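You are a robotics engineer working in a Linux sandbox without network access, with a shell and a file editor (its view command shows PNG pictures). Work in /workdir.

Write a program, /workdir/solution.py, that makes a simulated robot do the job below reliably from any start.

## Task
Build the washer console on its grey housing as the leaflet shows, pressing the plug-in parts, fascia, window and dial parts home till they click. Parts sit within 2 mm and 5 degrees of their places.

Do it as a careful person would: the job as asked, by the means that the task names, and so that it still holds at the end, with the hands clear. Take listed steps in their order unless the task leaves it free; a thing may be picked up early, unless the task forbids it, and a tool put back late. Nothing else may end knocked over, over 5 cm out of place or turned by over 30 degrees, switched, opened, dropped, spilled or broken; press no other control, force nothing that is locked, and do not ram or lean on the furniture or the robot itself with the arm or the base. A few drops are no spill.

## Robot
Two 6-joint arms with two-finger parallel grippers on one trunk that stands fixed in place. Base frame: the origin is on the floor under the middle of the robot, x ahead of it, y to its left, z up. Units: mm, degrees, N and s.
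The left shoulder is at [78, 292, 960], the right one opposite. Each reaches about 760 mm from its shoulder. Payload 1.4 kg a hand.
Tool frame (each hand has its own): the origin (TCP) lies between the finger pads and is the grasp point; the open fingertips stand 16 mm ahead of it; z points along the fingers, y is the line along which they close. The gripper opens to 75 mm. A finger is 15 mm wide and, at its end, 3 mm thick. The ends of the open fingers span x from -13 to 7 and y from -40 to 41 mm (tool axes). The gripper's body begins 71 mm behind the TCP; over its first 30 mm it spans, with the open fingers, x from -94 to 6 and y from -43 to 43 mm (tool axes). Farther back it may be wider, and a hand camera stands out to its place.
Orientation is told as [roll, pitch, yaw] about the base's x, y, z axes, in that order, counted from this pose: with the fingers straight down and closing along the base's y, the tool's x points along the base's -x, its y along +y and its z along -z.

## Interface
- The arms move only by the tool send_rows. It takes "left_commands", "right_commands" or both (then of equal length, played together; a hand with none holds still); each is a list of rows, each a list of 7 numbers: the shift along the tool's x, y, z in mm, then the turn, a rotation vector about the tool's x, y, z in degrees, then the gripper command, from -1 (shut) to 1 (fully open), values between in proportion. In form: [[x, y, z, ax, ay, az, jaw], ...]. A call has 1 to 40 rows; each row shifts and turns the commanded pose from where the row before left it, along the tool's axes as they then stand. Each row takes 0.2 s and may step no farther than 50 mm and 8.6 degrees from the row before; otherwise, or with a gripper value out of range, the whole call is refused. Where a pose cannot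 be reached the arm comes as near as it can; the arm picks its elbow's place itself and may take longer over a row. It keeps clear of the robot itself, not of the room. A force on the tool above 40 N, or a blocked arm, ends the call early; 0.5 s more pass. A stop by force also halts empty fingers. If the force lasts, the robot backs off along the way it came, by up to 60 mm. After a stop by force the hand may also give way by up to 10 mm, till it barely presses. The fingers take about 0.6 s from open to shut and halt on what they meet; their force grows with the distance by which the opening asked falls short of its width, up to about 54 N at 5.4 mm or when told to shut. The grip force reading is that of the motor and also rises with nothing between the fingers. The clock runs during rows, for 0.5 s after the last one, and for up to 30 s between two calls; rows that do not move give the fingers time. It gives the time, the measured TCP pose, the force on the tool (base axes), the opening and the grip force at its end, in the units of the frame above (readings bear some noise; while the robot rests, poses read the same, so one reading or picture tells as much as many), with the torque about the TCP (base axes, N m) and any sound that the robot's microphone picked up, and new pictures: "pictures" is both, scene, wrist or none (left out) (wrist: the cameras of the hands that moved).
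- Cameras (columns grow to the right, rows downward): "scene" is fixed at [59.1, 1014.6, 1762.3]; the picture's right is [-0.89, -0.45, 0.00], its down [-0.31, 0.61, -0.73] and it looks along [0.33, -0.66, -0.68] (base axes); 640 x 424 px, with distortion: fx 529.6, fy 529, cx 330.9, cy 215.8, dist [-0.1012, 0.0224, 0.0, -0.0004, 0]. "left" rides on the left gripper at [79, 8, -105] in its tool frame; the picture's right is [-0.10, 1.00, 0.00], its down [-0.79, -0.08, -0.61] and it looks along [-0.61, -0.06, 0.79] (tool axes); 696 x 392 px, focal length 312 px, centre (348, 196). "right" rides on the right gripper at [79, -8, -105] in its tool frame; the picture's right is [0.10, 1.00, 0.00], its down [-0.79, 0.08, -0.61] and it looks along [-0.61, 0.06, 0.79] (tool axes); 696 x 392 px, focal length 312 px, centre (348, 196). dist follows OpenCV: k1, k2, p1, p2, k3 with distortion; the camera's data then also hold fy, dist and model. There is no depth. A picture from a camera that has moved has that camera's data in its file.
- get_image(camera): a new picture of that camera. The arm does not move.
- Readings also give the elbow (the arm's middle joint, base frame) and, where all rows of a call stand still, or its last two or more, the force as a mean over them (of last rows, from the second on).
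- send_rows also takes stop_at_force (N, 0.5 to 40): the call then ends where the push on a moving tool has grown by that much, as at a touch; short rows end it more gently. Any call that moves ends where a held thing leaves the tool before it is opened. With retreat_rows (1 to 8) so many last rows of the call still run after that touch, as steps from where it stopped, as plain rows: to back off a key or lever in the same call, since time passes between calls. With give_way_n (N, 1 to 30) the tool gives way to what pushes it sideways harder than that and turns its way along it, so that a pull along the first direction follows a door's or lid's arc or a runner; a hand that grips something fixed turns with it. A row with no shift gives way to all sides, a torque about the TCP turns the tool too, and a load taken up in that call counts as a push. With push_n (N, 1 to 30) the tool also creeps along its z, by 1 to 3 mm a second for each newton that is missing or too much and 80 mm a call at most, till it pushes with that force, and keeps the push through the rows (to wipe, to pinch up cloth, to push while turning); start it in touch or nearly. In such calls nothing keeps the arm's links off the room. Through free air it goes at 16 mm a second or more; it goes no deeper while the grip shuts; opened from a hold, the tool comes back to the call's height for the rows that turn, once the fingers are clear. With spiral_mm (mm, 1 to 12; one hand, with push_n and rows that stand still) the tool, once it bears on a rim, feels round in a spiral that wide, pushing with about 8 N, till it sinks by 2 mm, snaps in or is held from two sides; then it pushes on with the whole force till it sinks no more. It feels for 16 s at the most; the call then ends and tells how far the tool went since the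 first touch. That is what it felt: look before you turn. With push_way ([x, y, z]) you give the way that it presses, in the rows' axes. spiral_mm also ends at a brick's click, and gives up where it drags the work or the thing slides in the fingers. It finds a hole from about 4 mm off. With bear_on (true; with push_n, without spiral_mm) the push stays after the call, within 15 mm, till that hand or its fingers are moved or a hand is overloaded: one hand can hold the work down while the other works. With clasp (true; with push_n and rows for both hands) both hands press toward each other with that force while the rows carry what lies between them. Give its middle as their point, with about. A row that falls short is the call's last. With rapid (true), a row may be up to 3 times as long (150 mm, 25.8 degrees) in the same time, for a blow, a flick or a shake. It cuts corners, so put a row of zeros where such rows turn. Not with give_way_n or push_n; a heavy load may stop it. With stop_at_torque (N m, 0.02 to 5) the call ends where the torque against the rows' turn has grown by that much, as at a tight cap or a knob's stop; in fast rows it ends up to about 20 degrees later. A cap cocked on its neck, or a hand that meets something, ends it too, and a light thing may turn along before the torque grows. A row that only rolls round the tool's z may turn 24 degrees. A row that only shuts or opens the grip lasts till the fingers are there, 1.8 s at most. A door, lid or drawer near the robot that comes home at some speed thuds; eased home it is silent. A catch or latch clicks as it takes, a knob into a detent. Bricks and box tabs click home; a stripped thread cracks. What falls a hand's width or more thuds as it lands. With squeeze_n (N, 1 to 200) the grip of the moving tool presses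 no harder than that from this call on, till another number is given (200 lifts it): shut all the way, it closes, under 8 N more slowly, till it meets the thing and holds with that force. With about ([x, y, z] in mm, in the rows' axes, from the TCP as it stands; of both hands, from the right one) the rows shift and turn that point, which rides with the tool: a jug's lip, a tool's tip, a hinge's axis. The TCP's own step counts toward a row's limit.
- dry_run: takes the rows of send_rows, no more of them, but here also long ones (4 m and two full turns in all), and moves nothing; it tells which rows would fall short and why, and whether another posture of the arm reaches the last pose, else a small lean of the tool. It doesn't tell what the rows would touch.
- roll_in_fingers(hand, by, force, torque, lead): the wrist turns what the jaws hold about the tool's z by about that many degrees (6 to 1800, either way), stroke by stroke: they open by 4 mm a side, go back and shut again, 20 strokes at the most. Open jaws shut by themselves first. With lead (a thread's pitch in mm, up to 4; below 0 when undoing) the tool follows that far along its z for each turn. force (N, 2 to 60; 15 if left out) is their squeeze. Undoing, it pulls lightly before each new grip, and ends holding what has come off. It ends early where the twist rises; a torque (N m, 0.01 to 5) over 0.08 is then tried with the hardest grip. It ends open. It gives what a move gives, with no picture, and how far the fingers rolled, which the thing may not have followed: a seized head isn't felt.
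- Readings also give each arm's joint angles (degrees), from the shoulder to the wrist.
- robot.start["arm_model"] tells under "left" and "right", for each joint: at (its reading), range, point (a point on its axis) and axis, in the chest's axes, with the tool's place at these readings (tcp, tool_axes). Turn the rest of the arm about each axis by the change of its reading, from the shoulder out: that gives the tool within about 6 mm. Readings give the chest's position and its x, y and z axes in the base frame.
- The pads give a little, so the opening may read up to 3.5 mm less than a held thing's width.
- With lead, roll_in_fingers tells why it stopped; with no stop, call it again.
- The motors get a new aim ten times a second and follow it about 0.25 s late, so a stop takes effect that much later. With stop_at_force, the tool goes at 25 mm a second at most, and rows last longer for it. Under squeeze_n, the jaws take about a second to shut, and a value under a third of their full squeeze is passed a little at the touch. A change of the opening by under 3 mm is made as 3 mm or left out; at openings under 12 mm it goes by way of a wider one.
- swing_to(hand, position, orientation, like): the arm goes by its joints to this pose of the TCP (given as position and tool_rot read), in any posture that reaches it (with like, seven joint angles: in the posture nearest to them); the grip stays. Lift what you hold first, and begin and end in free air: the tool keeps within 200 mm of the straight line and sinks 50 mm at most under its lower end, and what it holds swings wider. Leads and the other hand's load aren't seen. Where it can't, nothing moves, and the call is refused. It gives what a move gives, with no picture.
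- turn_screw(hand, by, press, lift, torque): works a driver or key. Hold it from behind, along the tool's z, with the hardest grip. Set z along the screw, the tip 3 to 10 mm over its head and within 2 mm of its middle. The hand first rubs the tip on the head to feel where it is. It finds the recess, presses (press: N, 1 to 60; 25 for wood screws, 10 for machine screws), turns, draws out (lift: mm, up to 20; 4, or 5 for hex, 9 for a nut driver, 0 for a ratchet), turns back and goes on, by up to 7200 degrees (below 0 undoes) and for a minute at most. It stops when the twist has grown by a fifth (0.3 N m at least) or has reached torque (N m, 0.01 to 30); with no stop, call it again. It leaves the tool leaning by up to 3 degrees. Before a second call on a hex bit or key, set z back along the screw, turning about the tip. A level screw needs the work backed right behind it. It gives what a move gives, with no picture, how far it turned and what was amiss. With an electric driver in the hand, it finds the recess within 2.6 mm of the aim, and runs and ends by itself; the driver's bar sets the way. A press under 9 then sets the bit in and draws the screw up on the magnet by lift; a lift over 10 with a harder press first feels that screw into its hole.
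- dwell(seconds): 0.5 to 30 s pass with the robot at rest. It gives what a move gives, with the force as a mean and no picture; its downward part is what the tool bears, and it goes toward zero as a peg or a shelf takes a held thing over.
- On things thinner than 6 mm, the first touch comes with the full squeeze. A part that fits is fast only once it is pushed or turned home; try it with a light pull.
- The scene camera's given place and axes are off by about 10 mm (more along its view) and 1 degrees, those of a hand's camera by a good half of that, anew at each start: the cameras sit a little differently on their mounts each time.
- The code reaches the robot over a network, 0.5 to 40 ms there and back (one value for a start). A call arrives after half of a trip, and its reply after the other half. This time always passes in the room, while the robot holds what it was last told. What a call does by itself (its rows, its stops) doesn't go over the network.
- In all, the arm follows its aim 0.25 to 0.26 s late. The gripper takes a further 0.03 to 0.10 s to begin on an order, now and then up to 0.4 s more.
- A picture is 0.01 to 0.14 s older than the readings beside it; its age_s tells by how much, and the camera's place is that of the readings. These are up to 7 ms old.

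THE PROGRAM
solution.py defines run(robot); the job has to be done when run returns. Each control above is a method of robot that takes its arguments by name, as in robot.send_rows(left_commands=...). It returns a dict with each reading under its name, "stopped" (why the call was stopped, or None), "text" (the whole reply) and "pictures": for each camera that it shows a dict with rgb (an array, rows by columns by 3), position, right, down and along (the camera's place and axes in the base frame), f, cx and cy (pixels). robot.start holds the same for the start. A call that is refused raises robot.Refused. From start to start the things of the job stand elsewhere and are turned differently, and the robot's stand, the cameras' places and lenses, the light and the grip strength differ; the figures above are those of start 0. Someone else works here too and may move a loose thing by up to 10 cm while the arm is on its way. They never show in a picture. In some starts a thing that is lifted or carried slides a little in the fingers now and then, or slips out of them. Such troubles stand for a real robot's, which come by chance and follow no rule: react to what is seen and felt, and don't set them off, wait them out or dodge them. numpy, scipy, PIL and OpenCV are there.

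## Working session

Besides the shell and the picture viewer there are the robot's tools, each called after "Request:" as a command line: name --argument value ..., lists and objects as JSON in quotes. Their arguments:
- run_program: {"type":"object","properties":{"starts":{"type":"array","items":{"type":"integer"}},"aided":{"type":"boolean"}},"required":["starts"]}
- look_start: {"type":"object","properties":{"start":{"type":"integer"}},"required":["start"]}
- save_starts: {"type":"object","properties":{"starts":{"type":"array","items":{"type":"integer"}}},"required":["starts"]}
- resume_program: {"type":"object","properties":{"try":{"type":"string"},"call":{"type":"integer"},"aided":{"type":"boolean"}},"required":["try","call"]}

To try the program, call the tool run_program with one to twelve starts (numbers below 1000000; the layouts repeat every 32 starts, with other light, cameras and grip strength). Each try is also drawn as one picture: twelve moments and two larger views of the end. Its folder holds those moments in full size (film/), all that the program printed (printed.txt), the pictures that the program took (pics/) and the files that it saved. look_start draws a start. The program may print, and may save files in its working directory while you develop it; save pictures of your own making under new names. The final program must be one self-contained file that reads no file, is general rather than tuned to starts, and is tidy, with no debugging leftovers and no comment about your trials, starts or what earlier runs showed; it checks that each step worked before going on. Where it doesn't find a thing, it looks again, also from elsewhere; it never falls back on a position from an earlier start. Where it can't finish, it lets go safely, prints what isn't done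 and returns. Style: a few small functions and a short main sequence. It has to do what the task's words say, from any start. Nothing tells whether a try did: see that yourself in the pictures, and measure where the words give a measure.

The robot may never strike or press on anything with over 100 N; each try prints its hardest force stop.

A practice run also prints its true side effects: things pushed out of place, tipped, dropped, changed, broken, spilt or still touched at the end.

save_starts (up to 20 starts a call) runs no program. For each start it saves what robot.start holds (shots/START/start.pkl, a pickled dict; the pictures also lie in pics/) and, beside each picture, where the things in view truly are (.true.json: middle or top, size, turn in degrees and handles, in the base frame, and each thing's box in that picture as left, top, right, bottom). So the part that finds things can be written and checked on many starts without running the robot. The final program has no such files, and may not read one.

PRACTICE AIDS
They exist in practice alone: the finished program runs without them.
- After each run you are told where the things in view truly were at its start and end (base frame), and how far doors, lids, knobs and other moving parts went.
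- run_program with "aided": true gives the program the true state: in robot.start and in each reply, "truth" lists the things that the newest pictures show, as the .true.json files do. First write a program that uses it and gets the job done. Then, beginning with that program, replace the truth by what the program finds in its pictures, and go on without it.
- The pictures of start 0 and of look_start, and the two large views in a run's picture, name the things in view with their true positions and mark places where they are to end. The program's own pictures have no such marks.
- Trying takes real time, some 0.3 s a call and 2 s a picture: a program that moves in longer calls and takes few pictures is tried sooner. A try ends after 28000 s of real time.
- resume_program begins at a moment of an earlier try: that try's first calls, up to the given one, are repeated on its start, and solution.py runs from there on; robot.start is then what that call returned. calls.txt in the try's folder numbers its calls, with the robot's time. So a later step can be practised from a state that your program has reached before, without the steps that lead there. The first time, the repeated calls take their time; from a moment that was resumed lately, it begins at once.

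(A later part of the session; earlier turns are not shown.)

```bash
cd /workdir; cat src/f_plan*
```

```text
# ---------------------------------------------------------------- room to move, and plans

ROBOT = Body([box(0, 0, 332, 860, 797, 856), box(0, 0, 130, 400, 700, 1300),
              disc(60, 300, 110, 700, 1000), disc(60, -300, 110, 700, 1000)], np.eye(4))
CORNER, CELLS = np.array([-200, -1000]), np.array([1300, 2000])


def widened(cells, by):
    return cv2.dilate(cells, cv2.getStructuringElement(cv2.MORPH_ELLIPSE, (2 * by + 1, 2 * by + 1)))


def cell_of(points):
    return tuple(np.moveaxis(np.clip((points[..., :2] - CORNER + 0.5).astype(int), 0, CELLS - 1), -1, 0))


def heights(body):
    """The cells under a body, and its height over each."""
    if not np.array_equal(getattr(body, "measured_at", None), body.pose):
        x, y = cell_of(body.corners())
        cells = slice(max(x.min() - 1, 0), x.max() + 2), slice(max(y.min() - 1, 0), y.max() + 2)
        grid = np.stack(np.meshgrid(*[np.arange(n)[s] for n, s in zip(CELLS, cells)], indexing="ij"), -1) + CORNER
        eye = np.r_[grid.mean((0, 1)), 9e4]
        rays = unit(np.c_[grid.reshape(-1, 2), np.full(grid.size // 2, TABLE)] - eye)
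        body.measured_at = body.pose.copy()
        body.heights = cells, (eye[2] + cast([body], eye, rays)[0] * rays[:, 2]).reshape(grid.shape[:2])
    return body.heights


class Relief:
    """How high the things stand over each square millimetre of the table."""

    def __init__(self, bodies):
        self.top = np.full(CELLS, TABLE, np.float32)
        for cells, height in map(heights, [ROBOT, *bodies]):
            self.top[cells] = np.maximum(self.top[cells], height)
        self.widened = functools.cache(functools.partial(widened, self.top))

    def room(self, poses, points, by):
        """For each pose, how far its points stay above all that stands within `by` of them."""
        out = [np.zeros(0)]
        for some in np.split(poses, range(500, len(poses), 500)):
            at = points.astype(np.float32) @ some[:, :3, :3].transpose(0, 2, 1).astype(np.float32) + some[:, None, :3, 3]
            out.append((at[..., 2] - self.widened(by)[cell_of(at)]).min(1))
        return np.concatenate(out)


def leeway(arm, poses):
    """How many degrees the joints keep from their ends. The arm's spare reach and the wrist's way to the body count too."""
    poses = inv(arm.stand()) @ poses
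    q, wrist = joints(arm.sign, poses), poses[..., :3, 3] - poses[..., :3, :3] @ WRIST_TO_TCP
    off_body = np.maximum(wrist[..., 0] - 234 + 0.5 * lean(poses), np.abs(wrist[..., 1]) - 490) / 3
    bent = q[..., 2] - STRAIGHT
    reach = np.where(bent > 0, (264 + FOREARM) * (1 - np.cos(np.radians(bent / 2))), bent)
    spare = np.minimum(q - arm.flaws[:6] - LOW, HIGH - q + arm.flaws[:6]).min(-1)
    return np.minimum(spare, np.minimum(off_body, 0.75 * reach - 1))


def lean(poses):
    return np.degrees(np.arccos(np.clip(-poses[..., 2, 2], -1, 1)))


def awkwardness(arm, relief, poses, openings, lift=50, gripping=True):
    """A cost for working at each tool pose: inf where the arm can't reach it or the hand would touch something."""
    cost = np.full(len(poses), np.inf)
    fair = np.flatnonzero((lean(poses) < 63) & (np.abs(poses[:, 2, 1]) < 0.45) | (not gripping))
    spare = np.minimum(leeway(arm, poses[fair]), leeway(arm, raised(poses[fair], lift)))
    for opening in np.unique(openings):
        chosen = (spare > 1) & (openings[fair] == opening)
        some, (close, sparse) = fair[chosen], hand_points(opening)
        tips, rest = relief.room(poses[some], close, 1), relief.room(poses[some], sparse, 9)
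        cramped = 0.3 * (relief.room(poses[some], close, 3) < 0.5) + 0.3 * np.exp(-tips.clip(0) / 1.5) + np.exp(-rest.clip(0) / 6)
        blind = 0.5 * (relief.room(poses[some], np.linspace(arm.mount[:3, 3], 0, 12)[:-3], 3) < 0)
        barely = 3 * ((0.4 - tips).clip(0) + (3.5 - rest).clip(0) / 2 + (3 - spare[chosen]).clip(0))
        cost[some] = np.where((tips > -1.5) & (rest > 0), cramped + blind + barely + 0.5 * np.exp(-spare[chosen] / 8), np.inf)
    for pose, weight in arm.setbacks:
        apart = (poses - pose)[:, :3] / [0.4, 0.4, 0.4, 25]
        cost += weight * np.exp(-np.sum(apart ** 2, axis=(1, 2)))
    return cost


def has_room(world, arm, place):
    """Whether the arm can bring the part that it holds to `place`."""
    tool, relief = (place @ inv(arm.in_hand))[None], Relief([thing for thing in world.things if thing is not arm.held])
    close, sparse = hand_points(round(arm.width))
    return leeway(arm, tool)[0] > -1 and relief.room(tool, close, 0)[0] > -2.5 and relief.room(tool, sparse, 3)[0] > -1


def standing(part):
    """A part's pose when it is moved straight down to the table."""
    return raised(part.pose, TABLE - part.corners()[:, 2].min())


def resting(relief, part):
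    """A part's pose when it is moved straight down onto what lies under it."""
    return raised(part.pose, -relief.room(part.pose[None], part.kind.surface, 0)[0])


def headroom(relief, kind, place):
    """How far above its place a part keeps well clear of all that stands near."""
    return max(kind.entry + 20, 16 + kind.radius / 12 - relief.room(place[None], kind.surface, 6)[0])


@functools.cache
def grasps(kind):
    """The ways to hold a kind of part: the tool's poses in the part's frame, the widths, and a cost for each."""
    found, part = [], Body(kind.solids, np.eye(4))
    for (x, y, z, width, way, depth), spin in itertools.product(kind.grips, (90, -90)[:1 + (kind.turns == 1)]):
        points = np.vstack(hand_points(width + 4))
        for tilt in range(-180, 180, 5):
            pose = shift(x, y, z) @ turn(2, way + spin) @ turn(1, -tilt) @ DOWN @ shift(-1, 0, depth - 16)
            if part.distance(apply(pose, points)).min() > 0.5:
                found.append((pose, width, 0.3 / depth + 0.002 * width))
    return [np.array(column) for column in zip(*found)]


Move = collections.namedtuple("Move", "arm grasp width pick put final cost")


def ways_to_hold(arms, relief, kind, pose, slack):
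    """For each arm and grasp: its cost with the part at `pose`, and the part's pose in its best turn about z."""
    holds, widths, _ = grasps(kind)
    count = kind.turns if abs(pose[2, 2]) > 0.8 else min(kind.turns, 2)
    if count < kind.turns:
        pose = pose @ turn(2, heading((pose[2, 1], -pose[2, 0])))
    turned = np.array([pose @ turn(2, 360 * i / count) for i in range(count)])
    tools, openings = (turned[:, None] @ holds).reshape(-1, 4, 4), np.tile(np.minimum(widths + slack, 75), count)
    lift = max(50, headroom(relief, kind, pose))
    cost = np.hstack([(awkwardness(arm, relief, tools, openings, lift) + (lean(tools) / 90) ** 2).reshape(count, -1) for arm in arms])
    return cost.min(0), turned[cost.argmin(0)]


def free_poses(world, relief, kind, levels):
    """Poses on bare table, spread over the reach of both arms, for a part that lies as in one of the poses `levels`."""
    room = ndimage.distance_transform_edt(((relief.top <= TABLE) & world.bare)[::4, ::4]) * 4
    poses = []
    for x, y, level in itertools.product((260, 380, 500), (-450, -300, -150, 0, 150, 300, 450), levels):
        near = np.array([(x + dx, y + dy) for dx in range(-60, 61, 12) for dy in range(-72, 73, 12)])
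        for yaw in range(0, 360 // kind.turns if abs(level[2, 2]) > 0.98 else 360, 30):
            pose = turn(2, yaw) @ shift(*-apply(level, kind.middle)[:2]) @ level
            free = room[tuple(i // 4 for i in cell_of(near[:, None] + apply(pose, kind.surface[::7])[:, :2]))].min(1)
            if free.max() > 16:
                poses.append(shift(*near[np.argmax(np.minimum(free, 48) - 0.1 * length(near - (x, y)))]) @ pose)
    return np.reshape(poses, (-1, 4, 4))


def places_aside(world, relief, part):
    """Poses on bare table for a part, tilted as it is."""
    poses = free_poses(world, relief, part.kind, [standing(part)])
    return np.vstack([poses @ turn(2, yaw) for yaw in np.linspace(0, 360, part.kind.turns if abs(part.pose[2, 2]) > 0.98 else 1, endpoint=False)])


def pinches(part):
    """Tool poses all around the top of a part, the widths between the pads there, and a cost for each."""
    points = apply(part.pose, part.kind.surface)
    middle = np.r_[part.middle()[:2], max(points[:, 2].mean(), points[:, 2].max() - 16)]
    found = []
    for yaw, roll, leaning in itertools.product(range(0, 360, 15), range(-20, 21, 10), range(-30, 56, 5)):
        tool = shift(*middle) @ turn(2, heading(part.pose[:3, 0]) + yaw) @ turn(0, roll) @ turn(1, -leaning) @ DOWN @ shift(-1, 0, -16)
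        x, y, z = apply(inv(tool), points).T
        for depth in (-3, 0, 3, 6):
            held, near = (y[(np.abs(x) < 8) & (z < ahead + depth)] for ahead in (15, 20))
            if len(held) and np.ptp(near) < min(69, np.ptp(held) + 3):
                flat = min(np.mean(held < held.min() + 1), np.mean(held > held.max() - 1))
                cost = np.ptp(held) / 30 + abs(roll) / 20 - depth / 12 - flat ** 0.5
                found.append((tool @ shift(0, (held.min() + held.max()) / 2, depth), round(np.ptp(held)), cost))
    return [np.array(column) for column in zip(*found)]


def rough_move(world, part, relief):
    """A move that only brings a part to a better spot, held across its middle in any way that the hand can."""
    tools, widths, skew = pinches(part)
    cost = np.array([awkwardness(arm, relief, tools, np.minimum(widths + 9, 75)) + skew for arm in world.arms])
    puts = places_aside(world, relief, part)
    for side, number in zip(*np.unravel_index(np.argsort(cost, axis=None)[:60], cost.shape)):
        arm, grasp, opening = world.arms[side], inv(part.pose) @ tools[number], min(widths[number] + 9, 75)
        if np.isfinite(cost[side, number]) and part.distance(apply(tools[number], hand_points(opening)[0])).min() > 0.5:
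            worth = awkwardness(arm, relief, puts @ grasp, np.full(len(puts), opening))
            worth += np.abs(length(puts[:, :2, 3] - [60, 300 * arm.sign]) - 380) / 150
            if np.isfinite(worth.min(initial=np.inf)):
                return Move(arm, grasp, widths[number], part.pose, puts[worth.argmin()], False, cost[side, number])
    return None


def next_move(world, part, goal):
    """The first move on the best way to `goal`, if any: straight there, or to a bare spot where the part is taken anew."""
    kind, arms = part.kind, world.arms
    relief = Relief([thing for thing in world.things if thing is not part])
    holds, widths, grasp_cost = grasps(kind)
    first, picks = ways_to_hold(arms, relief, kind, part.pose, 9)
    to_go, puts = ways_to_hold(arms, relief, kind, raised(goal, kind.loose), 4)
    to_go, final = 2 * to_go + np.tile(grasp_cost, 2), np.ones(len(first), bool)
    levels = [raised(rest, TABLE) for rest in kind.rests]
    if (first + to_go).min() > 1.5 and len(stops := free_poses(world, relief, kind, levels)):
        cost, poses = (np.array(a) for a in zip(*[ways_to_hold(arms, relief, kind, stop, 9) for stop in stops]))
        detour = np.array([length(stop[:3, 3] - part.middle()) + length((stop - goal)[:3, 3]) for stop in stops]) / 3000
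        for _ in range(4):
            through = cost + ((cost + to_go).min(1) + 1 + detour)[:, None] + np.tile(grasp_cost, 2)
            better = np.flatnonzero(through.min(0) < to_go)
            to_go[better], final[better] = through.min(0)[better], False
            puts[better] = poses[through.argmin(0)[better], better]
    best = np.argmin(first + to_go)
    if not np.isfinite(first[best] + to_go[best]):
        return rough_move(world, part, relief)
    side, number = divmod(best, len(holds))
    return Move(arms[side], holds[number], widths[number], picks[best], puts[best], final[best], first[best])


def way_to_poke(world, part, point):
    """The arm, its pose and the opening with which the fingertips press best on the top of a part."""
    relief, top = Relief([thing for thing in world.things if thing is not part]), apply(part.pose, (*point, part.kind.height))
    width = part.kind.grips[0][3] if part.kind.turns == ROUND else min(grip[3] for grip in part.kind.grips)
    opening = round(min(0.68 * width, width - 10))
    tools = np.array([hand_pose(top, yaw, leaning) @ shift(-1 - 5 * np.sign(leaning), 0, -16)
                      for yaw in range(0, 360, 15) for leaning in range(-20, 50, 10)])
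    cost = np.array([awkwardness(arm, relief, tools, np.full(len(tools), opening)) + (lean(tools) / 60) ** 2 for arm in world.arms])
    if not np.isfinite(cost.min()):
        raise Trouble(f"no way to press the {part.name}")
    side, number = np.unravel_index(cost.argmin(), cost.shape)
    return world.arms[side], tools[number], opening


def way_to_drag(world, part):
    """The arm and its poses, if any, with which the shut fingers rest on a part and draw it over the table to a better spot."""
    relief, middle = Relief([thing for thing in world.things if thing is not part]), part.middle()
    arm = world.arms[int(middle[1] < 0)]
    outward = middle[:2] - [60, 300 * arm.sign]
    size = np.max((part.corners() - middle)[:, :2] @ unit(outward))
    ways = np.array(list(itertools.product((0.7, 0.3, -0.1, -0.5), range(-20, 21, 10), range(0, 75, 5), range(-90, 91, 15))))
    tools = np.array([shift(*middle) @ turn(2, heading(outward)) @ hand_pose((beyond * size, 0, 0), yaw, leaning)
                      @ turn(2, spin) @ shift(-1, 0, -16) for beyond, yaw, leaning, spin in ways])
    tools[:, 2, 3] -= Relief([part]).room(tools, hand_points(6)[0], 0)
    cost = awkwardness(arm, relief, tools, np.full(len(tools), 6), 30, gripping=False) - ways[:, 0] + np.abs(ways[:, 2:]).sum(1) / 300
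    tools, cost = tools[np.isfinite(cost)], cost[np.isfinite(cost)]
    pulls = [apply(turn(2, way), (-70 * unit(outward) @ np.eye(2, 3))) for way in range(0, 360, 20)]
    for pull in sorted(pulls, key=lambda pull: abs(length(outward + pull[:2]) - 400)) if len(tools) else ():
        steps = np.array([shift(*pull * share) for share in np.linspace(0.15, 1, 7)])
        if (world.table[cell_of(middle + 1.4 * pull)] and relief.room(steps @ part.pose, part.kind.surface, 1).min() > -1
                and relief.room(steps[-1:] @ part.pose, part.kind.surface, 12)[0] > -1):
            total = cost + np.max([awkwardness(arm, relief, step @ tools, np.full(len(tools), 6), 30, gripping=False) for step in steps], axis=0)
            if np.isfinite(total.min()):
                return arm, tools[total.argmin()], pull
    return None


def hand_pose(position, yaw=0, leaning=0):
    return shift(*position) @ turn(2, yaw) @ turn(1, -leaning) @ DOWN


def ready_pose(arm, way, out=330, z=900):
    """The hand over the table, `out` from the arm's foot along the heading `way`."""
    return shift(60, 300 * arm.sign) @ turn(2, way) @ hand_pose((out, 0, z))


def route(arm, relief, stations):
    """Poses through the stations, by the joints' shortest way, lifted over what stands there. None if it can't be."""
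    stand = arm.stand()
    angles = joints(arm.sign, inv(stand) @ np.array(stations))
    path = stand @ np.array([links(arm.sign, q)[-1] for a, b in itertools.pairwise(angles)
                             for q in np.linspace(a, b, int(np.abs(b - a).max() / 2.5) + 2)])
    close, sparse = hand_points(round(arm.width))
    points = np.vstack([close[::5], sparse] + ([apply(arm.in_hand, skin(arm.held.solids, 15))] if arm.held else []))
    margin = 20 + (arm.held.kind.radius / 8 if arm.held else 0)
    lift = ndimage.maximum_filter1d((margin - relief.room(path, points, 18)).clip(0, 170), 5)
    for _ in range(14):
        lifted = path + lift[:, None, None] * (shift(z=1) - np.eye(4))
        lift *= np.where(leeway(arm, lifted) > -3, 1, 0.87)
    if np.min(relief.room(lifted[2:-2], points, 6), initial=99) < 4 or leeway(arm, lifted[2:]).min(initial=0) < -6:
        return None
    return [lifted[0]] * 2 * int(lift[0] > 0) + [*lifted[:-1:3]] + [lifted[-1]] * (1 + 2 * int(lift[-1] > 0)) + [stations[-1]]


def clear_route(world, arm, pose):
    """Poses that take the hand to `pose` over the things and clear of the other arm."""
    other, here = world.other(arm), arm.tool()
    relief = Relief([thing for thing in world.things if thing is not arm.held])
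    ways = [-arm.sign * joints(arm.sign, end)[0] for end in (arm.told, pose)]
    least = min(15, arm.gap(here, other) - 3)
    for by_way_of in ([], [ready_pose(arm, np.mean(ways), 380)], [ready_pose(arm, way, 380) for way in ways],
                      [ready_pose(arm, way, 260, 940) for way in ways]):
        path = route(arm, relief, [here, *by_way_of, pose])
        if path and min(arm.gap(step, other) for step in path) > least and arm.can_follow(path):
            return path
    raise Trouble(f"no clear way for the {arm.side} arm")


def travel(world, arm, pose):
    """Takes the hand to a pose. The other arm goes out of the way first, unless it holds something."""
    if not world.other(arm).held:
        with contextlib.suppress(Trouble):
            park(world, world.other(arm))
    if length((arm.tool() - pose)[:3, 3]) > 80:
        arm.drift = np.eye(4)
    arm.glide(clear_route(world, arm, pose))


def park(world, arm):
    pose = ready_pose(arm, 50 * arm.sign, 280, 920)
    if length((arm.tool() - pose)[:3, 3]) > 30:
        arm.drift = np.eye(4)
        arm.glide(clear_route(world, arm, pose))


def viewpoints(world, arm, point, ups, outs=(120, 150, 190, 240, 300, 380)):
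    """Poses of the hand, clear of the things, in which its camera shows a point; and the camera's places."""
    eyes = point + np.array([(out * np.cos(a), out * np.sin(a), up) for a in np.radians(range(0, 360, 15)) for out in outs for up in ups])
    stances = [hand_pose((0, 0, 0), yaw, leaning) @ shift(*-arm.mount[:3, 3]) for yaw in range(-36, 37, 12) for leaning in range(-20, 51, 10)]
    poses = (np.array([shift(*eye) @ turn(2, heading(point - eye)) for eye in eyes])[:, None] @ stances).reshape(-1, 4, 4)
    eyes = np.repeat(eyes, len(stances), axis=0)
    x, y, z = np.einsum("nji,nj->in", (poses @ arm.mount)[:, :3, :3], point - eyes)
    across, down = np.abs(x / z), y / z
    fair = np.flatnonzero((across < 0.8) & (down > -0.42) & (down < np.clip(across - 0.35, -0.15, 0.3)) & (leeway(arm, poses) > 6))
    relief = Relief([thing for thing in world.things if thing is not world.other(arm).held])
    fair = fair[relief.room(poses[fair], np.vstack(hand_points(8))[::3], 20) > 25]
    fair = fair[np.argsort(across[fair])]
    return poses[fair], eyes[fair]


def watch_poses(world, arm, holder, place):
    """Poses from which `arm` sees well, from the side, how the other arm's load meets its place. The best come first."""
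    part, work = holder.held, place @ inv(holder.in_hand)
    marks = apply(raised(place, part.kind.entry), part.kind.foot)
    bodies = [thing for thing in world.things if thing is not part]
    bodies += [Body(finger_solids(holder.width) + PALM, raised(work, part.kind.entry)), Body(part.solids, raised(place, part.kind.entry))]
    poses, eyes = viewpoints(world, arm, marks.mean(0), (115, 150, 200))
    sights, own = marks.mean(0) - eyes, unit(marks.mean(0) - (work @ holder.mount)[:3, 3])
    worth = length(np.cross(unit(sights), own)) * length(unit(sights)[:, :2]) ** 0.5 / length(sights)
    found = {}
    for number in np.argsort(-worth, kind="stable"):
        if len(found) > 2 and worth[number] < max(seen for seen, _ in found.values()):
            break
        eye, to = tuple(eyes[number]), marks - eyes[number]
        if eye not in found and min(arm.gap(poses[number], holder, raised(work, up)) for up in (0, 50)) > 25:
            shown = cast(bodies, eyes[number], unit(to))[0] > length(to) - 2 * part.kind.foot_size
            found[eye] = worth[number] * (shown.mean() + 0.1), poses[number]
    return [pose for _, pose in sorted(found.values(), key=lambda pair: -pair[0])]
```

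```bash
cd /workdir; cat src/k_work*
```

```text
# ---------------------------------------------------------------- handling the parts

SQUEEZE = 30
ASIDE = [(0, 0), (0, 0), (1.2, 0), (-1.2, 0), (0, 1.2), (0, -1.2)]


def check_reach(world, arm, pose):
    """Asks the robot whether the arm can get to a pose."""
    if not arm.can_follow(clear_route(world, arm, raised(pose, 40)) + [pose]):
        arm.setbacks.append((pose, 3))
        raise Trouble("a pose is out of reach")


def take(world, part, move):
    """Grips a part and lifts it."""
    arm, part.pose = move.arm, move.pick
    arm.grip(move.width + 9)
    travel(world, arm, raised(part.pose @ move.grasp, 40))
    check_there(world, arm, part)
    check_reach(world, arm, part.pose @ move.grasp)
    check_reach(world, arm, move.put @ move.grasp)
    arm.settle(raised(part.pose @ move.grasp, 14), within=1.5)
    check_there(world, arm, part)
    arm.settle(part.pose @ move.grasp, size=0.8)
    arm.grip(0, squeeze_n=SQUEEZE)
    if not 0.75 * move.width - 1 < arm.width < move.width + 3:
        arm.grip(move.width + 9)
        raise Trouble(f"the {part.name} is not in the fingers")
    arm.held, arm.in_hand, arm.gripped = part, inv(arm.tool()) @ part.pose, arm.width
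    arm.in_hand[1, 3] -= (arm.in_hand @ move.grasp)[1, 3]
    arm.move([raised(arm.tool(), 35)], step=12)
    observe(world, [arm])


def carry(world, arm, pose):
    travel(world, arm, pose @ inv(arm.in_hand))


def let_go(arm, gap):
    """Opens the fingers by `gap` and lifts them clear."""
    arm.held = None
    arm.grip(arm.width + gap)
    arm.ease(raised(arm.tool(), 10), 0.4)
    arm.move([raised(arm.tool(), 22)], step=12)


def set_down(world, arm, pose):
    """Stands the held part on the table."""
    part = arm.held
    carry(world, arm, raised(pose, 25))
    check_load(world, [arm])
    if not has_room(world, arm, raised(pose, 2)):
        pose = standing(part)
    arm.settle(raised(pose, 8) @ inv(arm.in_hand), within=1.5)
    observe(world, [arm])
    arm.ease(raised(pose, -1.5) @ inv(arm.in_hand), 0.6)
    part.pose = standing(part)
    let_go(arm, 9)


def call_watcher(world, arm, place):
    """Brings the other hand to where it can watch the work. Gives the arms that look on."""
    other = world.other(arm)
    other.jaw = NARROW
    for pose in watch_poses(world, other, arm, place)[:4]:
        with contextlib.suppress(Trouble):
            travel(world, other, pose)
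            return [arm, other]
    return [arm]


def line_up(world, eyes, place, within):
    """Holds the part at `place()` till the pictures no longer change where the hand has to be."""
    arm = eyes[0]
    for _ in range(4):
        before = arm.as_told(place() @ inv(arm.in_hand))
        arm.settle(place() @ inv(arm.in_hand), within, tries=2)
        observe(world, eyes)
        if length((arm.as_told(place() @ inv(arm.in_hand)) - before)[:2, 3]) < within:
            return


def lower(arm, place, high, low):
    """Lowers the held part with a small shake, which helps it to find its way in."""
    steps = int(high - low)
    heights = np.r_[np.linspace(high, low, steps), low, low, low]
    arm.shake([raised(place, height) @ inv(arm.in_hand) for height in heights], [0.5] * steps + [0.35, 0.2, 0])


def check_housing(world, eyes, outlines):
    """Finds the housing anew, and gives up on the move, if the pictures don't show it where it was."""
    housing = world.named("housing")[0]
    if support(outlines, topmost(world, housing)) < 0.15:
        for arm in eyes[::-1]:
            park(world, arm)
        find_again(world, housing)
        raise Trouble("the housing has moved")


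def is_in_mouth(part, place):
    beside, above = misfit(part, place)
    return beside < 2 and above < part.kind.entry + 1.5


def fit_in(world, arm, host, seat, clicks):
    """Puts the held part into its seat on `host`, and presses it till it clicks if it is of that kind."""
    part, kind, heard, eyes = arm.held, arm.held.kind, arm.clicks, [arm]
    high = headroom(Relief([thing for thing in world.things if thing is not part]), kind, host.pose @ seat)
    carry(world, arm, raised(host.pose @ seat, high))
    for number, aside in enumerate(ASIDE):
        if len(eyes) == 1:
            eyes = call_watcher(world, arm, host.pose @ seat)
        check_housing(world, eyes, check_load(world, eyes))
        if not has_room(world, arm, raised(host.pose @ seat, kind.loose)):
            raise Trouble(f"the {part.name} has slid too far in the fingers")
        if not number and high > kind.entry + 25:
            line_up(world, eyes, lambda: raised(host.pose @ seat, high - 10), 2)
        line_up(world, eyes, lambda: raised(host.pose @ shift(*aside) @ seat, kind.entry + 3.5), 0.8)
        lower(arm, host.pose @ shift(*aside) @ seat, kind.entry + 3.5, kind.loose - 3)
        observe(world, eyes)
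        if not clicks and misfit(part, host.pose @ seat)[1] < (2.2 if kind.radius > 100 else 4 + kind.loose / 3):
            return eyes
        if clicks and arm.clicks == heard and is_in_mouth(part, host.pose @ seat):
            park(world, world.other(arm))
            eyes = [arm]
            arm.press(host.pose @ seat @ inv(arm.in_hand), apply(host.pose @ seat, (*clicks, 0)), 24 if kind.loose else 31)
            if kind.loose and arm.clicks == heard:
                part.pose = raised(host.pose @ seat, 1.5)
                let_go(arm, 5)
                raise Trouble(f"the {part.name} lies in its seat but has not clicked")
        if clicks and arm.clicks > heard:
            return eyes
        arm.ease(raised(host.pose @ seat, kind.entry + 8) @ inv(arm.in_hand), 0.5)
    raise Trouble(f"the {part.name} does not go in")


def poke(world, part, point):
    """Presses with the fingertips on a part that lies in the mouth of its seat. Gives whether it clicked."""
    arm, tool, opening = way_to_poke(world, part, point)
    hold = inv(part.pose) @ tool
    arm.grip(opening)
    travel(world, arm, raised(tool, 30))
    observe(world, [arm])
    arm.settle(raised(part.pose @ hold, 8))
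    observe(world, [arm])
    arm.ease(raised(part.pose @ hold, -1), 0.5)
    clicked = arm.press(raised(part.pose @ hold, -2), apply(part.pose, (*point, part.kind.height)))
    arm.move([raised(arm.tool(), 30)], step=10)
    return clicked


def drag(world, part, arm, tool, pull):
    """Lays the shut fingers on a part that can't be gripped where it lies, and draws it along."""
    hold = inv(part.pose) @ tool
    arm.grip(6)
    travel(world, arm, raised(tool, 30))
    check_there(world, arm, part)
    arm.setbacks.append((tool, 0.4))
    arm.settle(raised(part.pose @ hold, 10), within=1.5, size=0.6)
    check_there(world, arm, part)
    arm.ease(raised(part.pose @ hold, -1), 0.4)
    way = [shift(*pull * share) @ part.pose @ hold for share in (0, *np.linspace(0, 1, 8), 1, 1)]
    forces = [1] + [2.5] * 8 + [1, 0]
    part.pose = shift(*pull) @ part.pose
    arm.send([arm.pressing(pose, apply(pose, (0, 0, 16)), force) for pose, force in zip(way, forces)], step=4)
    arm.move([raised(way[-1], 35)], step=10)


def is_seated(world, eyes, part):
    """Whether a part that doesn't click has gone all the way down to its place."""
    place = inv(part.host.pose) @ part.pose
    observe(world, eyes)
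    guesses = [raised(part.pose, height) for height in (0, 4, 8, 12)]
    edges = best_guess(world, eyes, part, guesses, np.r_[1, 1, 1.5, np.full(3, 40 / part.kind.radius)], shift(*part.middle()))
    return edges > 0.2 and misfit(part, part.host.pose @ place)[1] < 2 + part.kind.loose / 3


def put_aside(world, arm):
    """Stands the held part on the nearest bare spot, as it lies in the fingers if need be."""
    part, relief = arm.held, Relief([thing for thing in world.things if thing is not arm.held])
    puts = places_aside(world, relief, part)
    cost = awkwardness(arm, relief, raised(puts, 2) @ inv(arm.in_hand), np.full(len(puts), round(arm.width) + 6))
    cost += length(puts[:, :3, 3] - part.pose[:3, 3]) / 300 + length(puts[:, :3, 0] - part.pose[:3, 0])
    if not np.isfinite(cost.min(initial=np.inf)):
        raise Trouble(f"no place for the {part.name}")
    set_down(world, arm, puts[cost.argmin()])


def recover(world):
    """Lifts the hands clear, and puts down what they still hold."""
    for arm in world.arms:
        with contextlib.suppress(Trouble):
            arm.send([arm.aim] * 5)
        with contextlib.suppress(Trouble):
            if arm.has_lost_load():
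                part, arm.held = arm.held, None
                part.pose = resting(Relief([thing for thing in world.things if thing is not part]), part)
                arm.grip(arm.gripped + 4)
            if arm.tool()[2, 3] < TABLE + 90:
                arm.move([raised(arm.tool(), 30)], step=10)
    for arm in world.arms:
        if arm.held:
            with contextlib.suppress(Trouble):
                put_aside(world, arm)


def loose_part(world, name):
    """The nearest part of that name that isn't built in yet, freshly looked at."""
    part = min((thing for thing in world.named(name) if not thing.host), key=lambda thing: abs(thing.middle()[0] - 250))
    find_again(world, part)
    return part


def carry_out(world, part, move, host, clicks):
    """Makes one move with a part. Gives whether it is built in then."""
    arm, heard, seat = move.arm, move.arm.clicks, inv(host.pose) @ raised(move.put, -part.kind.loose)
    try:
        take(world, part, move)
        if not move.final:
            set_down(world, arm, move.put)
            return False
        eyes = fit_in(world, arm, host, seat, clicks)
    except Trouble:
        if not (clicks and move.final and arm.clicks > heard):
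            arm.setbacks.append(((move.put if arm.held else move.pick) @ move.grasp, 0.4))
            raise
    part.pose, part.host = host.pose @ seat, host
    with contextlib.suppress(Trouble):
        let_go(arm, 5)
        if not clicks and not is_seated(world, eyes, part):
            part.host = None
        park(world, world.other(arm))
    return part.host is host


def lies_at(part, place):
    """Whether a loose part lies in the mouth of its place, in any of the turns in which it looks the same."""
    return any(is_in_mouth(part, place @ turn(2, yaw)) for yaw in np.linspace(0, 360, part.kind.turns, endpoint=False))


def advance(world, part, host, place, clicks):
    """Brings a part one move nearer to its place. Gives whether it is built in then."""
    move = next_move(world, part, host.pose @ shift(*place))
    if (not move or move.cost > 6) and (way := way_to_drag(world, part)):
        drag(world, part, *way)
        return False
    if not move:
        raise Trouble(f"no way to take the {part.name}")
    return carry_out(world, part, move, host, clicks)


def install(world, name, host_name, place, clicks):
    """One step of the leaflet. It begins anew, from a fresh look, whenever something goes wrong."""
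    why, poked = f"the {name} does not stay in its place", False
    for _ in range(14):
        try:
            if any(arm.held for arm in world.arms):
                raise Trouble(why)
            part, host = loose_part(world, name), world.named(host_name)[0]
            if world.group(host) == [host] and not host.host:
                find_again(world, host)
            poked = clicks and not poked and lies_at(part, host.pose @ shift(*place))
            if poke(world, part, clicks) if poked else advance(world, part, host, place, clicks):
                part.pose, part.host = host.pose @ shift(*place), host
                return
        except Trouble as trouble:
            why = str(trouble)
            recover(world)
    raise Lost(why)


def run(robot):
    world, to_do = World(robot), list(STEPS)
    try:
        survey(world)
        lay = world.named("board")[0].middle()
        while to_do:
            install(world, *to_do[0])
            if to_do.pop(0) is STEPS[0] and not world.named("board rest"):
                look_for(world, ["board rest"], look_around(world, lay, 220))
    except (Trouble, Lost) as trouble:
        print(f"Stopped: {trouble}. Not built in: {', '.join(step[0] for step in to_do)}.")
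        recover(world)
    for arm in world.arms * 2:
        with contextlib.suppress(Trouble):
            park(world, arm)
```

```bash
cd /workdir; cat src/g_see* src/h_calib* src/j_look*
```

```text
# ---------------------------------------------------------------- keeping track of the things

HAND_DOUBT = np.array([1.5, 1.5, 1.5, 0.3, 0.3, 0.3])
GRIP_DOUBT = np.array([1.2, 0.4, 0.8, 1, 3, 1])


class World:
    """The arms, the things, and where the table has been seen bare."""

    def __init__(self, robot):
        self.arms = [Arm(robot, side) for side in ("left", "right")]
        self.things, self.table, self.bare = [], np.zeros(CELLS, bool), np.zeros(CELLS, bool)

    def other(self, arm):
        return self.arms[arm is self.arms[0]]

    def named(self, name):
        return [thing for thing in self.things if thing.name == name]

    def group(self, thing):
        """A thing and all that is built onto it."""
        return [thing] + [each for part in self.things if part.host is thing for each in self.group(part)]

    def freedom(self, thing):
        """How a thing may differ from what is known of it."""
        for arm in self.arms:
            if arm.held is thing:
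                return Free([thing], GRIP_DOUBT, arm.tool())
        seated = np.r_[0.3, 0.3, 0.4, np.full(3, 10 / thing.kind.radius)]
        return Free(self.group(thing), seated if thing.host else lying_doubt(thing), shift(*thing.middle()))


def lying_doubt(thing):
    swing = 60 / thing.kind.radius
    if thing.name == "board":
        return np.array([2, 2, 2, 3, 3, swing])
    if thing.corners()[:, 2].min() > TABLE + 5:
        return np.array([2, 2, 2, 0.7, 0.7, swing])
    return np.array([2, 2, 0.1, swing / 10, swing / 10, swing])


def in_sight(view, thing, far=600):
    points = apply(thing.pose, thing.kind.skin)
    return np.any(view.shows(view.project(points), -10) & (length(points - view.pose[:3, 3]) < far))


def outlines_in(view, things, hands=()):
    seen = [thing for thing in things if in_sight(view, thing)]
    bodies = seen + list(hands)
    outlines = [Outline(view, body, [other for other in bodies if other is not body] + [ROBOT]) for body in bodies]
    return [outline for outline in outlines if len(outline.local) > 3]


def observe(world, arms):
    """Takes a picture with each arm, and fits the hands and the things in sight. Gives the outlines."""
    views, hands = [arm.look() for arm in arms], [Body(finger_solids(arm.width), arm.tool()) for arm in arms]
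    things = [thing for thing in world.things if not thing.kind.rough]
    frees = [Free([view, hand] + [arm.held] * bool(arm.held), HAND_DOUBT, hand.pose)
             for arm, view, hand in zip(arms, views, hands)]
    frees += [world.freedom(thing) for thing in things if any(in_sight(view, thing) for view in views)]
    for reaches in ((8, 6), (5, 4), (3, 2, 2)):
        outlines = [outline for view, own in zip(views, hands)
                    for outline in outlines_in(view, things, [hand for hand in hands if hand is not own])]
        fit(outlines, frees, reaches)
    for arm, hand in zip(arms, hands):
        arm.drift = hand.pose @ inv(arm.tool_at(arm.q, arm.play))
        if arm.held:
            arm.in_hand = inv(hand.pose) @ arm.held.pose
    return outlines


def support(outlines, thing):
    """How well the pictures bear out that the thing is where it is thought to be, from 0 to 1."""
    own = [outline for outline in outlines if outline.body is thing]
    return sum(outline.support() * len(outline.local) for outline in own) / (4 + sum(len(o.local) for o in own))


def refit(views, thing, doubt, frame, others):
    """Fits one thing to the edges in some views. Gives its support."""
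    near = [body for body in others if not isinstance(body, Thing) or length(body.middle() - thing.middle()) < body.kind.radius + 80]
    free = Free([thing], doubt, frame)
    for reaches in ((5, 4, 3), (3, 2, 2)):
        outlines = [Outline(view, thing, near) for view in views]
        fit(outlines, [free], reaches)
    return support(outlines, thing)


def best_guess(world, arms, thing, guesses, doubt, frame):
    """Fits a thing to the arms' last views from each guess, and keeps the best, favouring the first. Gives its support."""
    others = [other for other in world.things if other is not thing] + [arm.hand() for arm in arms[1:] and arms]
    fits = []
    for thing.pose in guesses:
        fits.append((refit([arm.view for arm in arms], thing, doubt, frame, others) - 0.05 * bool(fits), thing.pose))
    found, thing.pose = max(fits, key=lambda pair: pair[0])
    return found


# ---------------------------------------------------------------- calibration

FLAW_DOUBT = np.array([0.3, 0.35, 0.3, 2.3, 1.1, 1.6, 0.5, 0.8, 0.8, 0.8, 0.35])


def find_mount(arm, views):
    """Finds the camera's place on the hand from where the fingers show in its views."""
    tool, nominal = shift(z=3000) @ DOWN, usual_mount(arm.sign)
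    fingers = [Body(finger_solids(view.width), tool) for view in views]
    for view in views:
        view.pose = tool @ nominal
    free, best = Free(views, np.array([6, 6, 6, 0.4, 0.4, 0.4]), tool @ shift(*nominal[:3, 3])), (0, None)
    for back in range(-15, 16, 5):
        free.nudge(np.r_[back * nominal[:3, 2], 0, 0, 0] - free.value)
        pixels, share = best_shift([Outline(views[0], fingers[0], riders=False)], 40, 2)
        best = max(best, (share, tuple(free.value[:3] - nominal[:3, :2] @ pixels * (95 - back) / views[0].focal[0])))
    free.nudge(np.r_[best[1], 0, 0, 0] - free.value)
    for reaches in ((10, 8, 6), (4, 3, 2, 2)):
        fit([Outline(view, body, riders=False) for view, body in zip(views, fingers)], [free], reaches)
    arm.mount = inv(tool) @ views[0].pose
    for view in views:
        arm.place(view)


class Flaws:
    """Lets the flaws of an arm's joints change in a fit, and its views with them."""

    def __init__(self, arm, views):
        self.arm, self.views = arm, [view for view in views if view.arm is arm]
        self.sigma, self.value = FLAW_DOUBT, arm.flaws.copy()

    def tools(self, step):
        kept = self.arm.flaws.copy()
        self.arm.flaws += step
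        poses = [self.arm.tool_at(view.q, view.play) for view in self.views]
        self.arm.flaws = kept
        return poses

    def nudge(self, step):
        for view, before, after in zip(self.views, self.tools(0), self.tools(step)):
            view.pose = after @ inv(before) @ view.pose
        self.value = self.value + step
        self.arm.flaws += step

    def motions(self):
        now, *nudged = (self.tools(step) for step in np.eye(12, 11, -1) * 0.01)
        return {view: np.array([untwist(tools[i] @ inv(now[i])) for tools in nudged]).T * 100
                for i, view in enumerate(self.views)}


def blobs(view):
    """The things that stand alone on the table: their pixels, and their hues and sizes."""
    odd = (unlike(cv2.GaussianBlur(view.hues, (0, 0), 1), BLUE_TOP) > 0.3).astype(np.uint8)
    _, labels, boxes, middles = cv2.connectedComponentsWithStats(cv2.morphologyEx(odd, cv2.MORPH_OPEN, np.ones((3, 3))))
    far = length(view.on_level(middles, TABLE) - view.pose[:3, 3])
    size = np.sqrt(boxes[:, 4]) * far / view.focal[0]
    alone = np.flatnonzero(view.shows(boxes[:, :2], 1) & view.shows(boxes[:, :2] + boxes[:, 2:4], 0) & (size > 11) & (far < 650))
    return middles[alone], np.array([[*view.hues[labels == i].mean(0)[:2], np.log(size[i])] for i in alone]).reshape(-1, 3)


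def align(arms, views):
    """Finds the joints' flaws roughly, so that like blobs of different views come to lie at the same places."""
    pixels, looks = zip(*map(blobs, views))
    source, looks = np.repeat(np.arange(len(views)), [len(some) for some in pixels]), np.vstack(looks)
    a, b = np.nonzero(source[:, None] < source)
    alike = np.exp(-0.5 * length((looks[a] - looks[b]) / ([0.1, 0.06, 0.2] + np.abs(looks[a]) * [0.2, 0.2, 0])) ** 2)
    frees = [Flaws(arm, views) for arm in arms]
    for spread in np.geomspace(60, 4, 16):
        points = np.vstack([view.on_level(some, TABLE + 10) for view, some in zip(views, pixels)])
        slope = np.vstack([view.rays(some) / view.rays(some)[:, 2:] for view, some in zip(views, pixels)])
        J = np.zeros((len(points), 3, 22))
        for free, columns in zip(frees, (slice(0, 11), slice(11, 22))):
            for view, M in free.motions().items():
                own = source == views.index(view)
                J[own, :, columns] = M[:3] + np.cross(np.radians(M[3:].T), points[own, None]).transpose(0, 2, 1)
        J -= slope[:, :, None] * J[:, 2:]
        miss, rate = points[a] - points[b], J[a] - J[b]
        weight = alike * np.exp(-0.5 * (length(miss) / spread) ** 2) / (3 * spread ** 2)
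        prior = np.tile(FLAW_DOUBT, 2) ** -2.0
        H = np.einsum("n,nij,nik->jk", weight, rate, rate) + np.diag(prior)
        g = np.einsum("n,nij,ni->j", weight, rate, miss) + prior * np.concatenate([free.value for free in frees])
        for free, step in zip(frees, np.split(np.linalg.solve(H, -g), 2)):
            free.nudge(step)


# ---------------------------------------------------------------- looking over the table

NAMES = [step[0] for step in STEPS] + ["housing", "plug tray", "dial tray", "board rest", "leaflet", "bin"]
WHOLE, NOWHERE = ((170, -720), (1060, 720)), np.eye(4)
# The left hand's poses, mirrored for the right: the arm's heading, how far out, height, yaw and lean.
SURVEY = [(0, 200, 900, 0, -20), (0, 280, 950, -30, 0), (20, 440, 900, -90, -20), (-20, 440, 900, -60, 0),
          (-35, 330, 860, 0, 40), (-20, 440, 1000, 30, 20), (0, 360, 950, 30, 0), (0, 360, 950, 90, -20),
          (-20, 360, 950, 90, -20)]


def survey(world):
    """Looks over the table with both hands, calibrates the arms by what they see, and finds the things."""
    views = [arm.look(fresh=False) for arm in world.arms]
    for arm in world.arms[::-1]:
        park(world, arm)
    for arm in world.arms:
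        arm.jaw = NARROW
        for way, out, z, yaw, leaning in SURVEY:
            with contextlib.suppress(Trouble):
                travel(world, arm, shift(60, 300 * arm.sign) @ turn(2, way * arm.sign) @ hand_pose((out, 0, z), yaw * arm.sign, leaning))
                views.append(arm.look())
        park(world, arm)
        find_mount(arm, [view for view in views if view.arm is arm])
    align(world.arms, views)
    for large in (True, False):
        map_table(world, [Scan(view, []) for view in views])
        search(world, [Scan(view, world.things) for view in views], [name for name in NAMES if KINDS[name].large == large], WHOLE)
        adjust(world, views)
    if unknown(world):
        look_for(world, unknown(world), sweep(world))
    world.things += [Thing(name, NOWHERE) for name in unknown(world)]
    taken_soon = Relief([thing for thing in world.things if thing.kind.grips and thing.name != "board"]).top
    world.bare |= world.table & (widened(np.uint8(taken_soon > TABLE), 14) > 0)


def look_around(world, point, up, count=3):
    """Views of a point from about `up` above it and from different sides, by the nearer of the free hands."""
    views = []
    for arm in sorted(world.arms, key=lambda arm: -arm.sign * point[1]):
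        if views or arm.held:
            continue
        poses, eyes = viewpoints(world, arm, point, (up, up + 50), (60, 110, 160, 220, 300, 380))
        sights, arm.jaw = unit(eyes - point), NARROW
        worth = sights[:, 2] ** 0.5 / length(eyes - point)
        for _ in range(count + 3):
            if len(views) == count or not worth.any():
                break
            best = worth.argmax()
            worth *= np.minimum(length(sights - sights[best]) / 0.9, 1)
            with contextlib.suppress(Trouble):
                travel(world, arm, poses[best])
                observe(world, [arm])
                views.append(arm.view)
    return views


def sweep(world):
    """Close views of the whole table."""
    return [view for y in (-480, -290, -100, 100, 290, 480) for x in (280, 470, 660)
            for view in look_around(world, np.array([x, y, TABLE]), 200, 1)]


def look_for(world, names, views):
    """Searches some views for things that are not known yet."""
    if views:
        search(world, [Scan(view, world.things) for view in views], names, WHOLE)


def unknown(world):
    """The names of the parts that haven't been found."""
    wanted = collections.Counter(NAMES[:len(STEPS) + 1])
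    return list((wanted - collections.Counter(thing.name for thing in world.things)).elements())


def topmost(world, thing):
    """The large thing that shows best of a thing and what is built onto it."""
    return max((each for each in world.group(thing) if each is thing or each.kind.bulk > 5000), key=lambda each: each.middle()[2])


def as_one(group):
    """A single thing with the shape of a thing and all that is built onto it."""
    base = group[0]
    solids = [solid.moved(apply(inv(base.pose), each.pose[:3, 3])) for each in group for solid in each.solids]
    return Thing(base.name, base.pose, Kind(solids, base.kind.colour) if group[1:] else base.kind)


def sightings(world, thing, known, views, area):
    """Scores and things, the best first: where in an area the views may show a thing, or where it was last."""
    if not views:
        return []
    scans = [Scan(view, known) for view in views]
    fits = [(refined(scans, thing, known, expected=0.7), thing)] if any(in_sight(view, thing) for view in views) else []
    if fits and not thing.kind.large and may_lean(fits[0][0], thing, known):
        fits.append(leaning(scans, thing, known, expected=0.6))
    for by_colour in (True, False):
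        if all(score < (FOUND + 0.1 if thing.kind.large or not by_colour else 1) for score, _ in fits):
            fits += fits_in(world, scans, [thing], area, by_colour, True)
    return sorted((pair for pair in fits if pair[0] > 0), key=lambda pair: -pair[0])


def find_again(world, thing):
    """Finds a thing anew, with all that is built onto it: where it was, farther off, anywhere, or by a close look at likely places."""
    group, views = world.group(thing), []
    known, radius = [other for other in world.things if other not in group], thing.kind.radius
    spots = [(thing.middle(), 140, 30), (thing.middle(), 240, 160), (None, 0, 0)]
    for spot, up, reach in spots:
        views += look_around(world, spot, up + radius / 2) if up else sweep(world)
        fits = sightings(world, as_one(group), known, views, spot[:2] + np.array([[-1], [1]]) * (reach + radius) if up else WHOLE)
        if fits and fits[0][0] > FOUND:
            move = fits[0][1].pose @ inv(thing.pose)
            thing.alarms *= length(fits[0][1].pose[:3, 3] - thing.pose[:3, 3]) < 3
            for each in group:
                each.pose = move @ each.pose
            return
        for _, guess in fits if not up else ():
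            if len(spots) < 9 and all(length(guess.middle() - other) > 30 for other, _, _ in spots[3:]):
                spots.append((guess.middle(), 140, 30))
    raise Lost(f"the {thing.name} can't be found")


def check_there(world, arm, thing):
    """Looks at a loose thing, and gives up on it if it is not where it was."""
    outlines = observe(world, [arm])
    shown = sum(len(outline.local) for outline in outlines if outline.body is thing) > 25
    share = explained([Scan(arm.view, [other for other in world.things if other is not thing])], thing)
    if shown and share + support(outlines, thing) < 0.7 * 0.8 ** thing.alarms:
        thing.alarms += 1
        raise Trouble(f"the {thing.name} has moved")


def check_load(world, eyes):
    """Looks at what the first of the arms holds, and finds it anew if it has slid in the fingers."""
    arm, part = eyes[0], eyes[0].held
    outlines = observe(world, eyes)
    tool, swing = arm.tool(), min(12, 250 / part.kind.radius)
    guesses = [tool @ shift(5 * x, 0, 5 * z) @ turn(1, swing * pitch) @ arm.in_hand
               for x, z, pitch in itertools.product((0, -1, 1), repeat=3)]
    before, corners = part.pose, part.corners()
    best_guess(world, eyes, part, guesses, GRIP_DOUBT * [2, 1, 2, 1, 2, 1], tool)
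    plain = length(arm.view.project(part.corners()) - arm.view.project(corners)).max() > 3
    if 1.5 < length(part.corners() - corners).max() < (99 if plain else 5.5):
        arm.in_hand = inv(tool) @ part.pose
        return observe(world, eyes)
    part.pose = before
    return outlines


def misfit(part, place):
    """How far a part's foot is beside its place and above it, at the worst."""
    foot = part.kind.foot
    off = apply(inv(place) @ part.pose, foot) - foot
    return np.array([length(off[:, :2].mean(0) if part.kind.turns == ROUND else off[:, :2]).max(), off[:, 2].max()])
```

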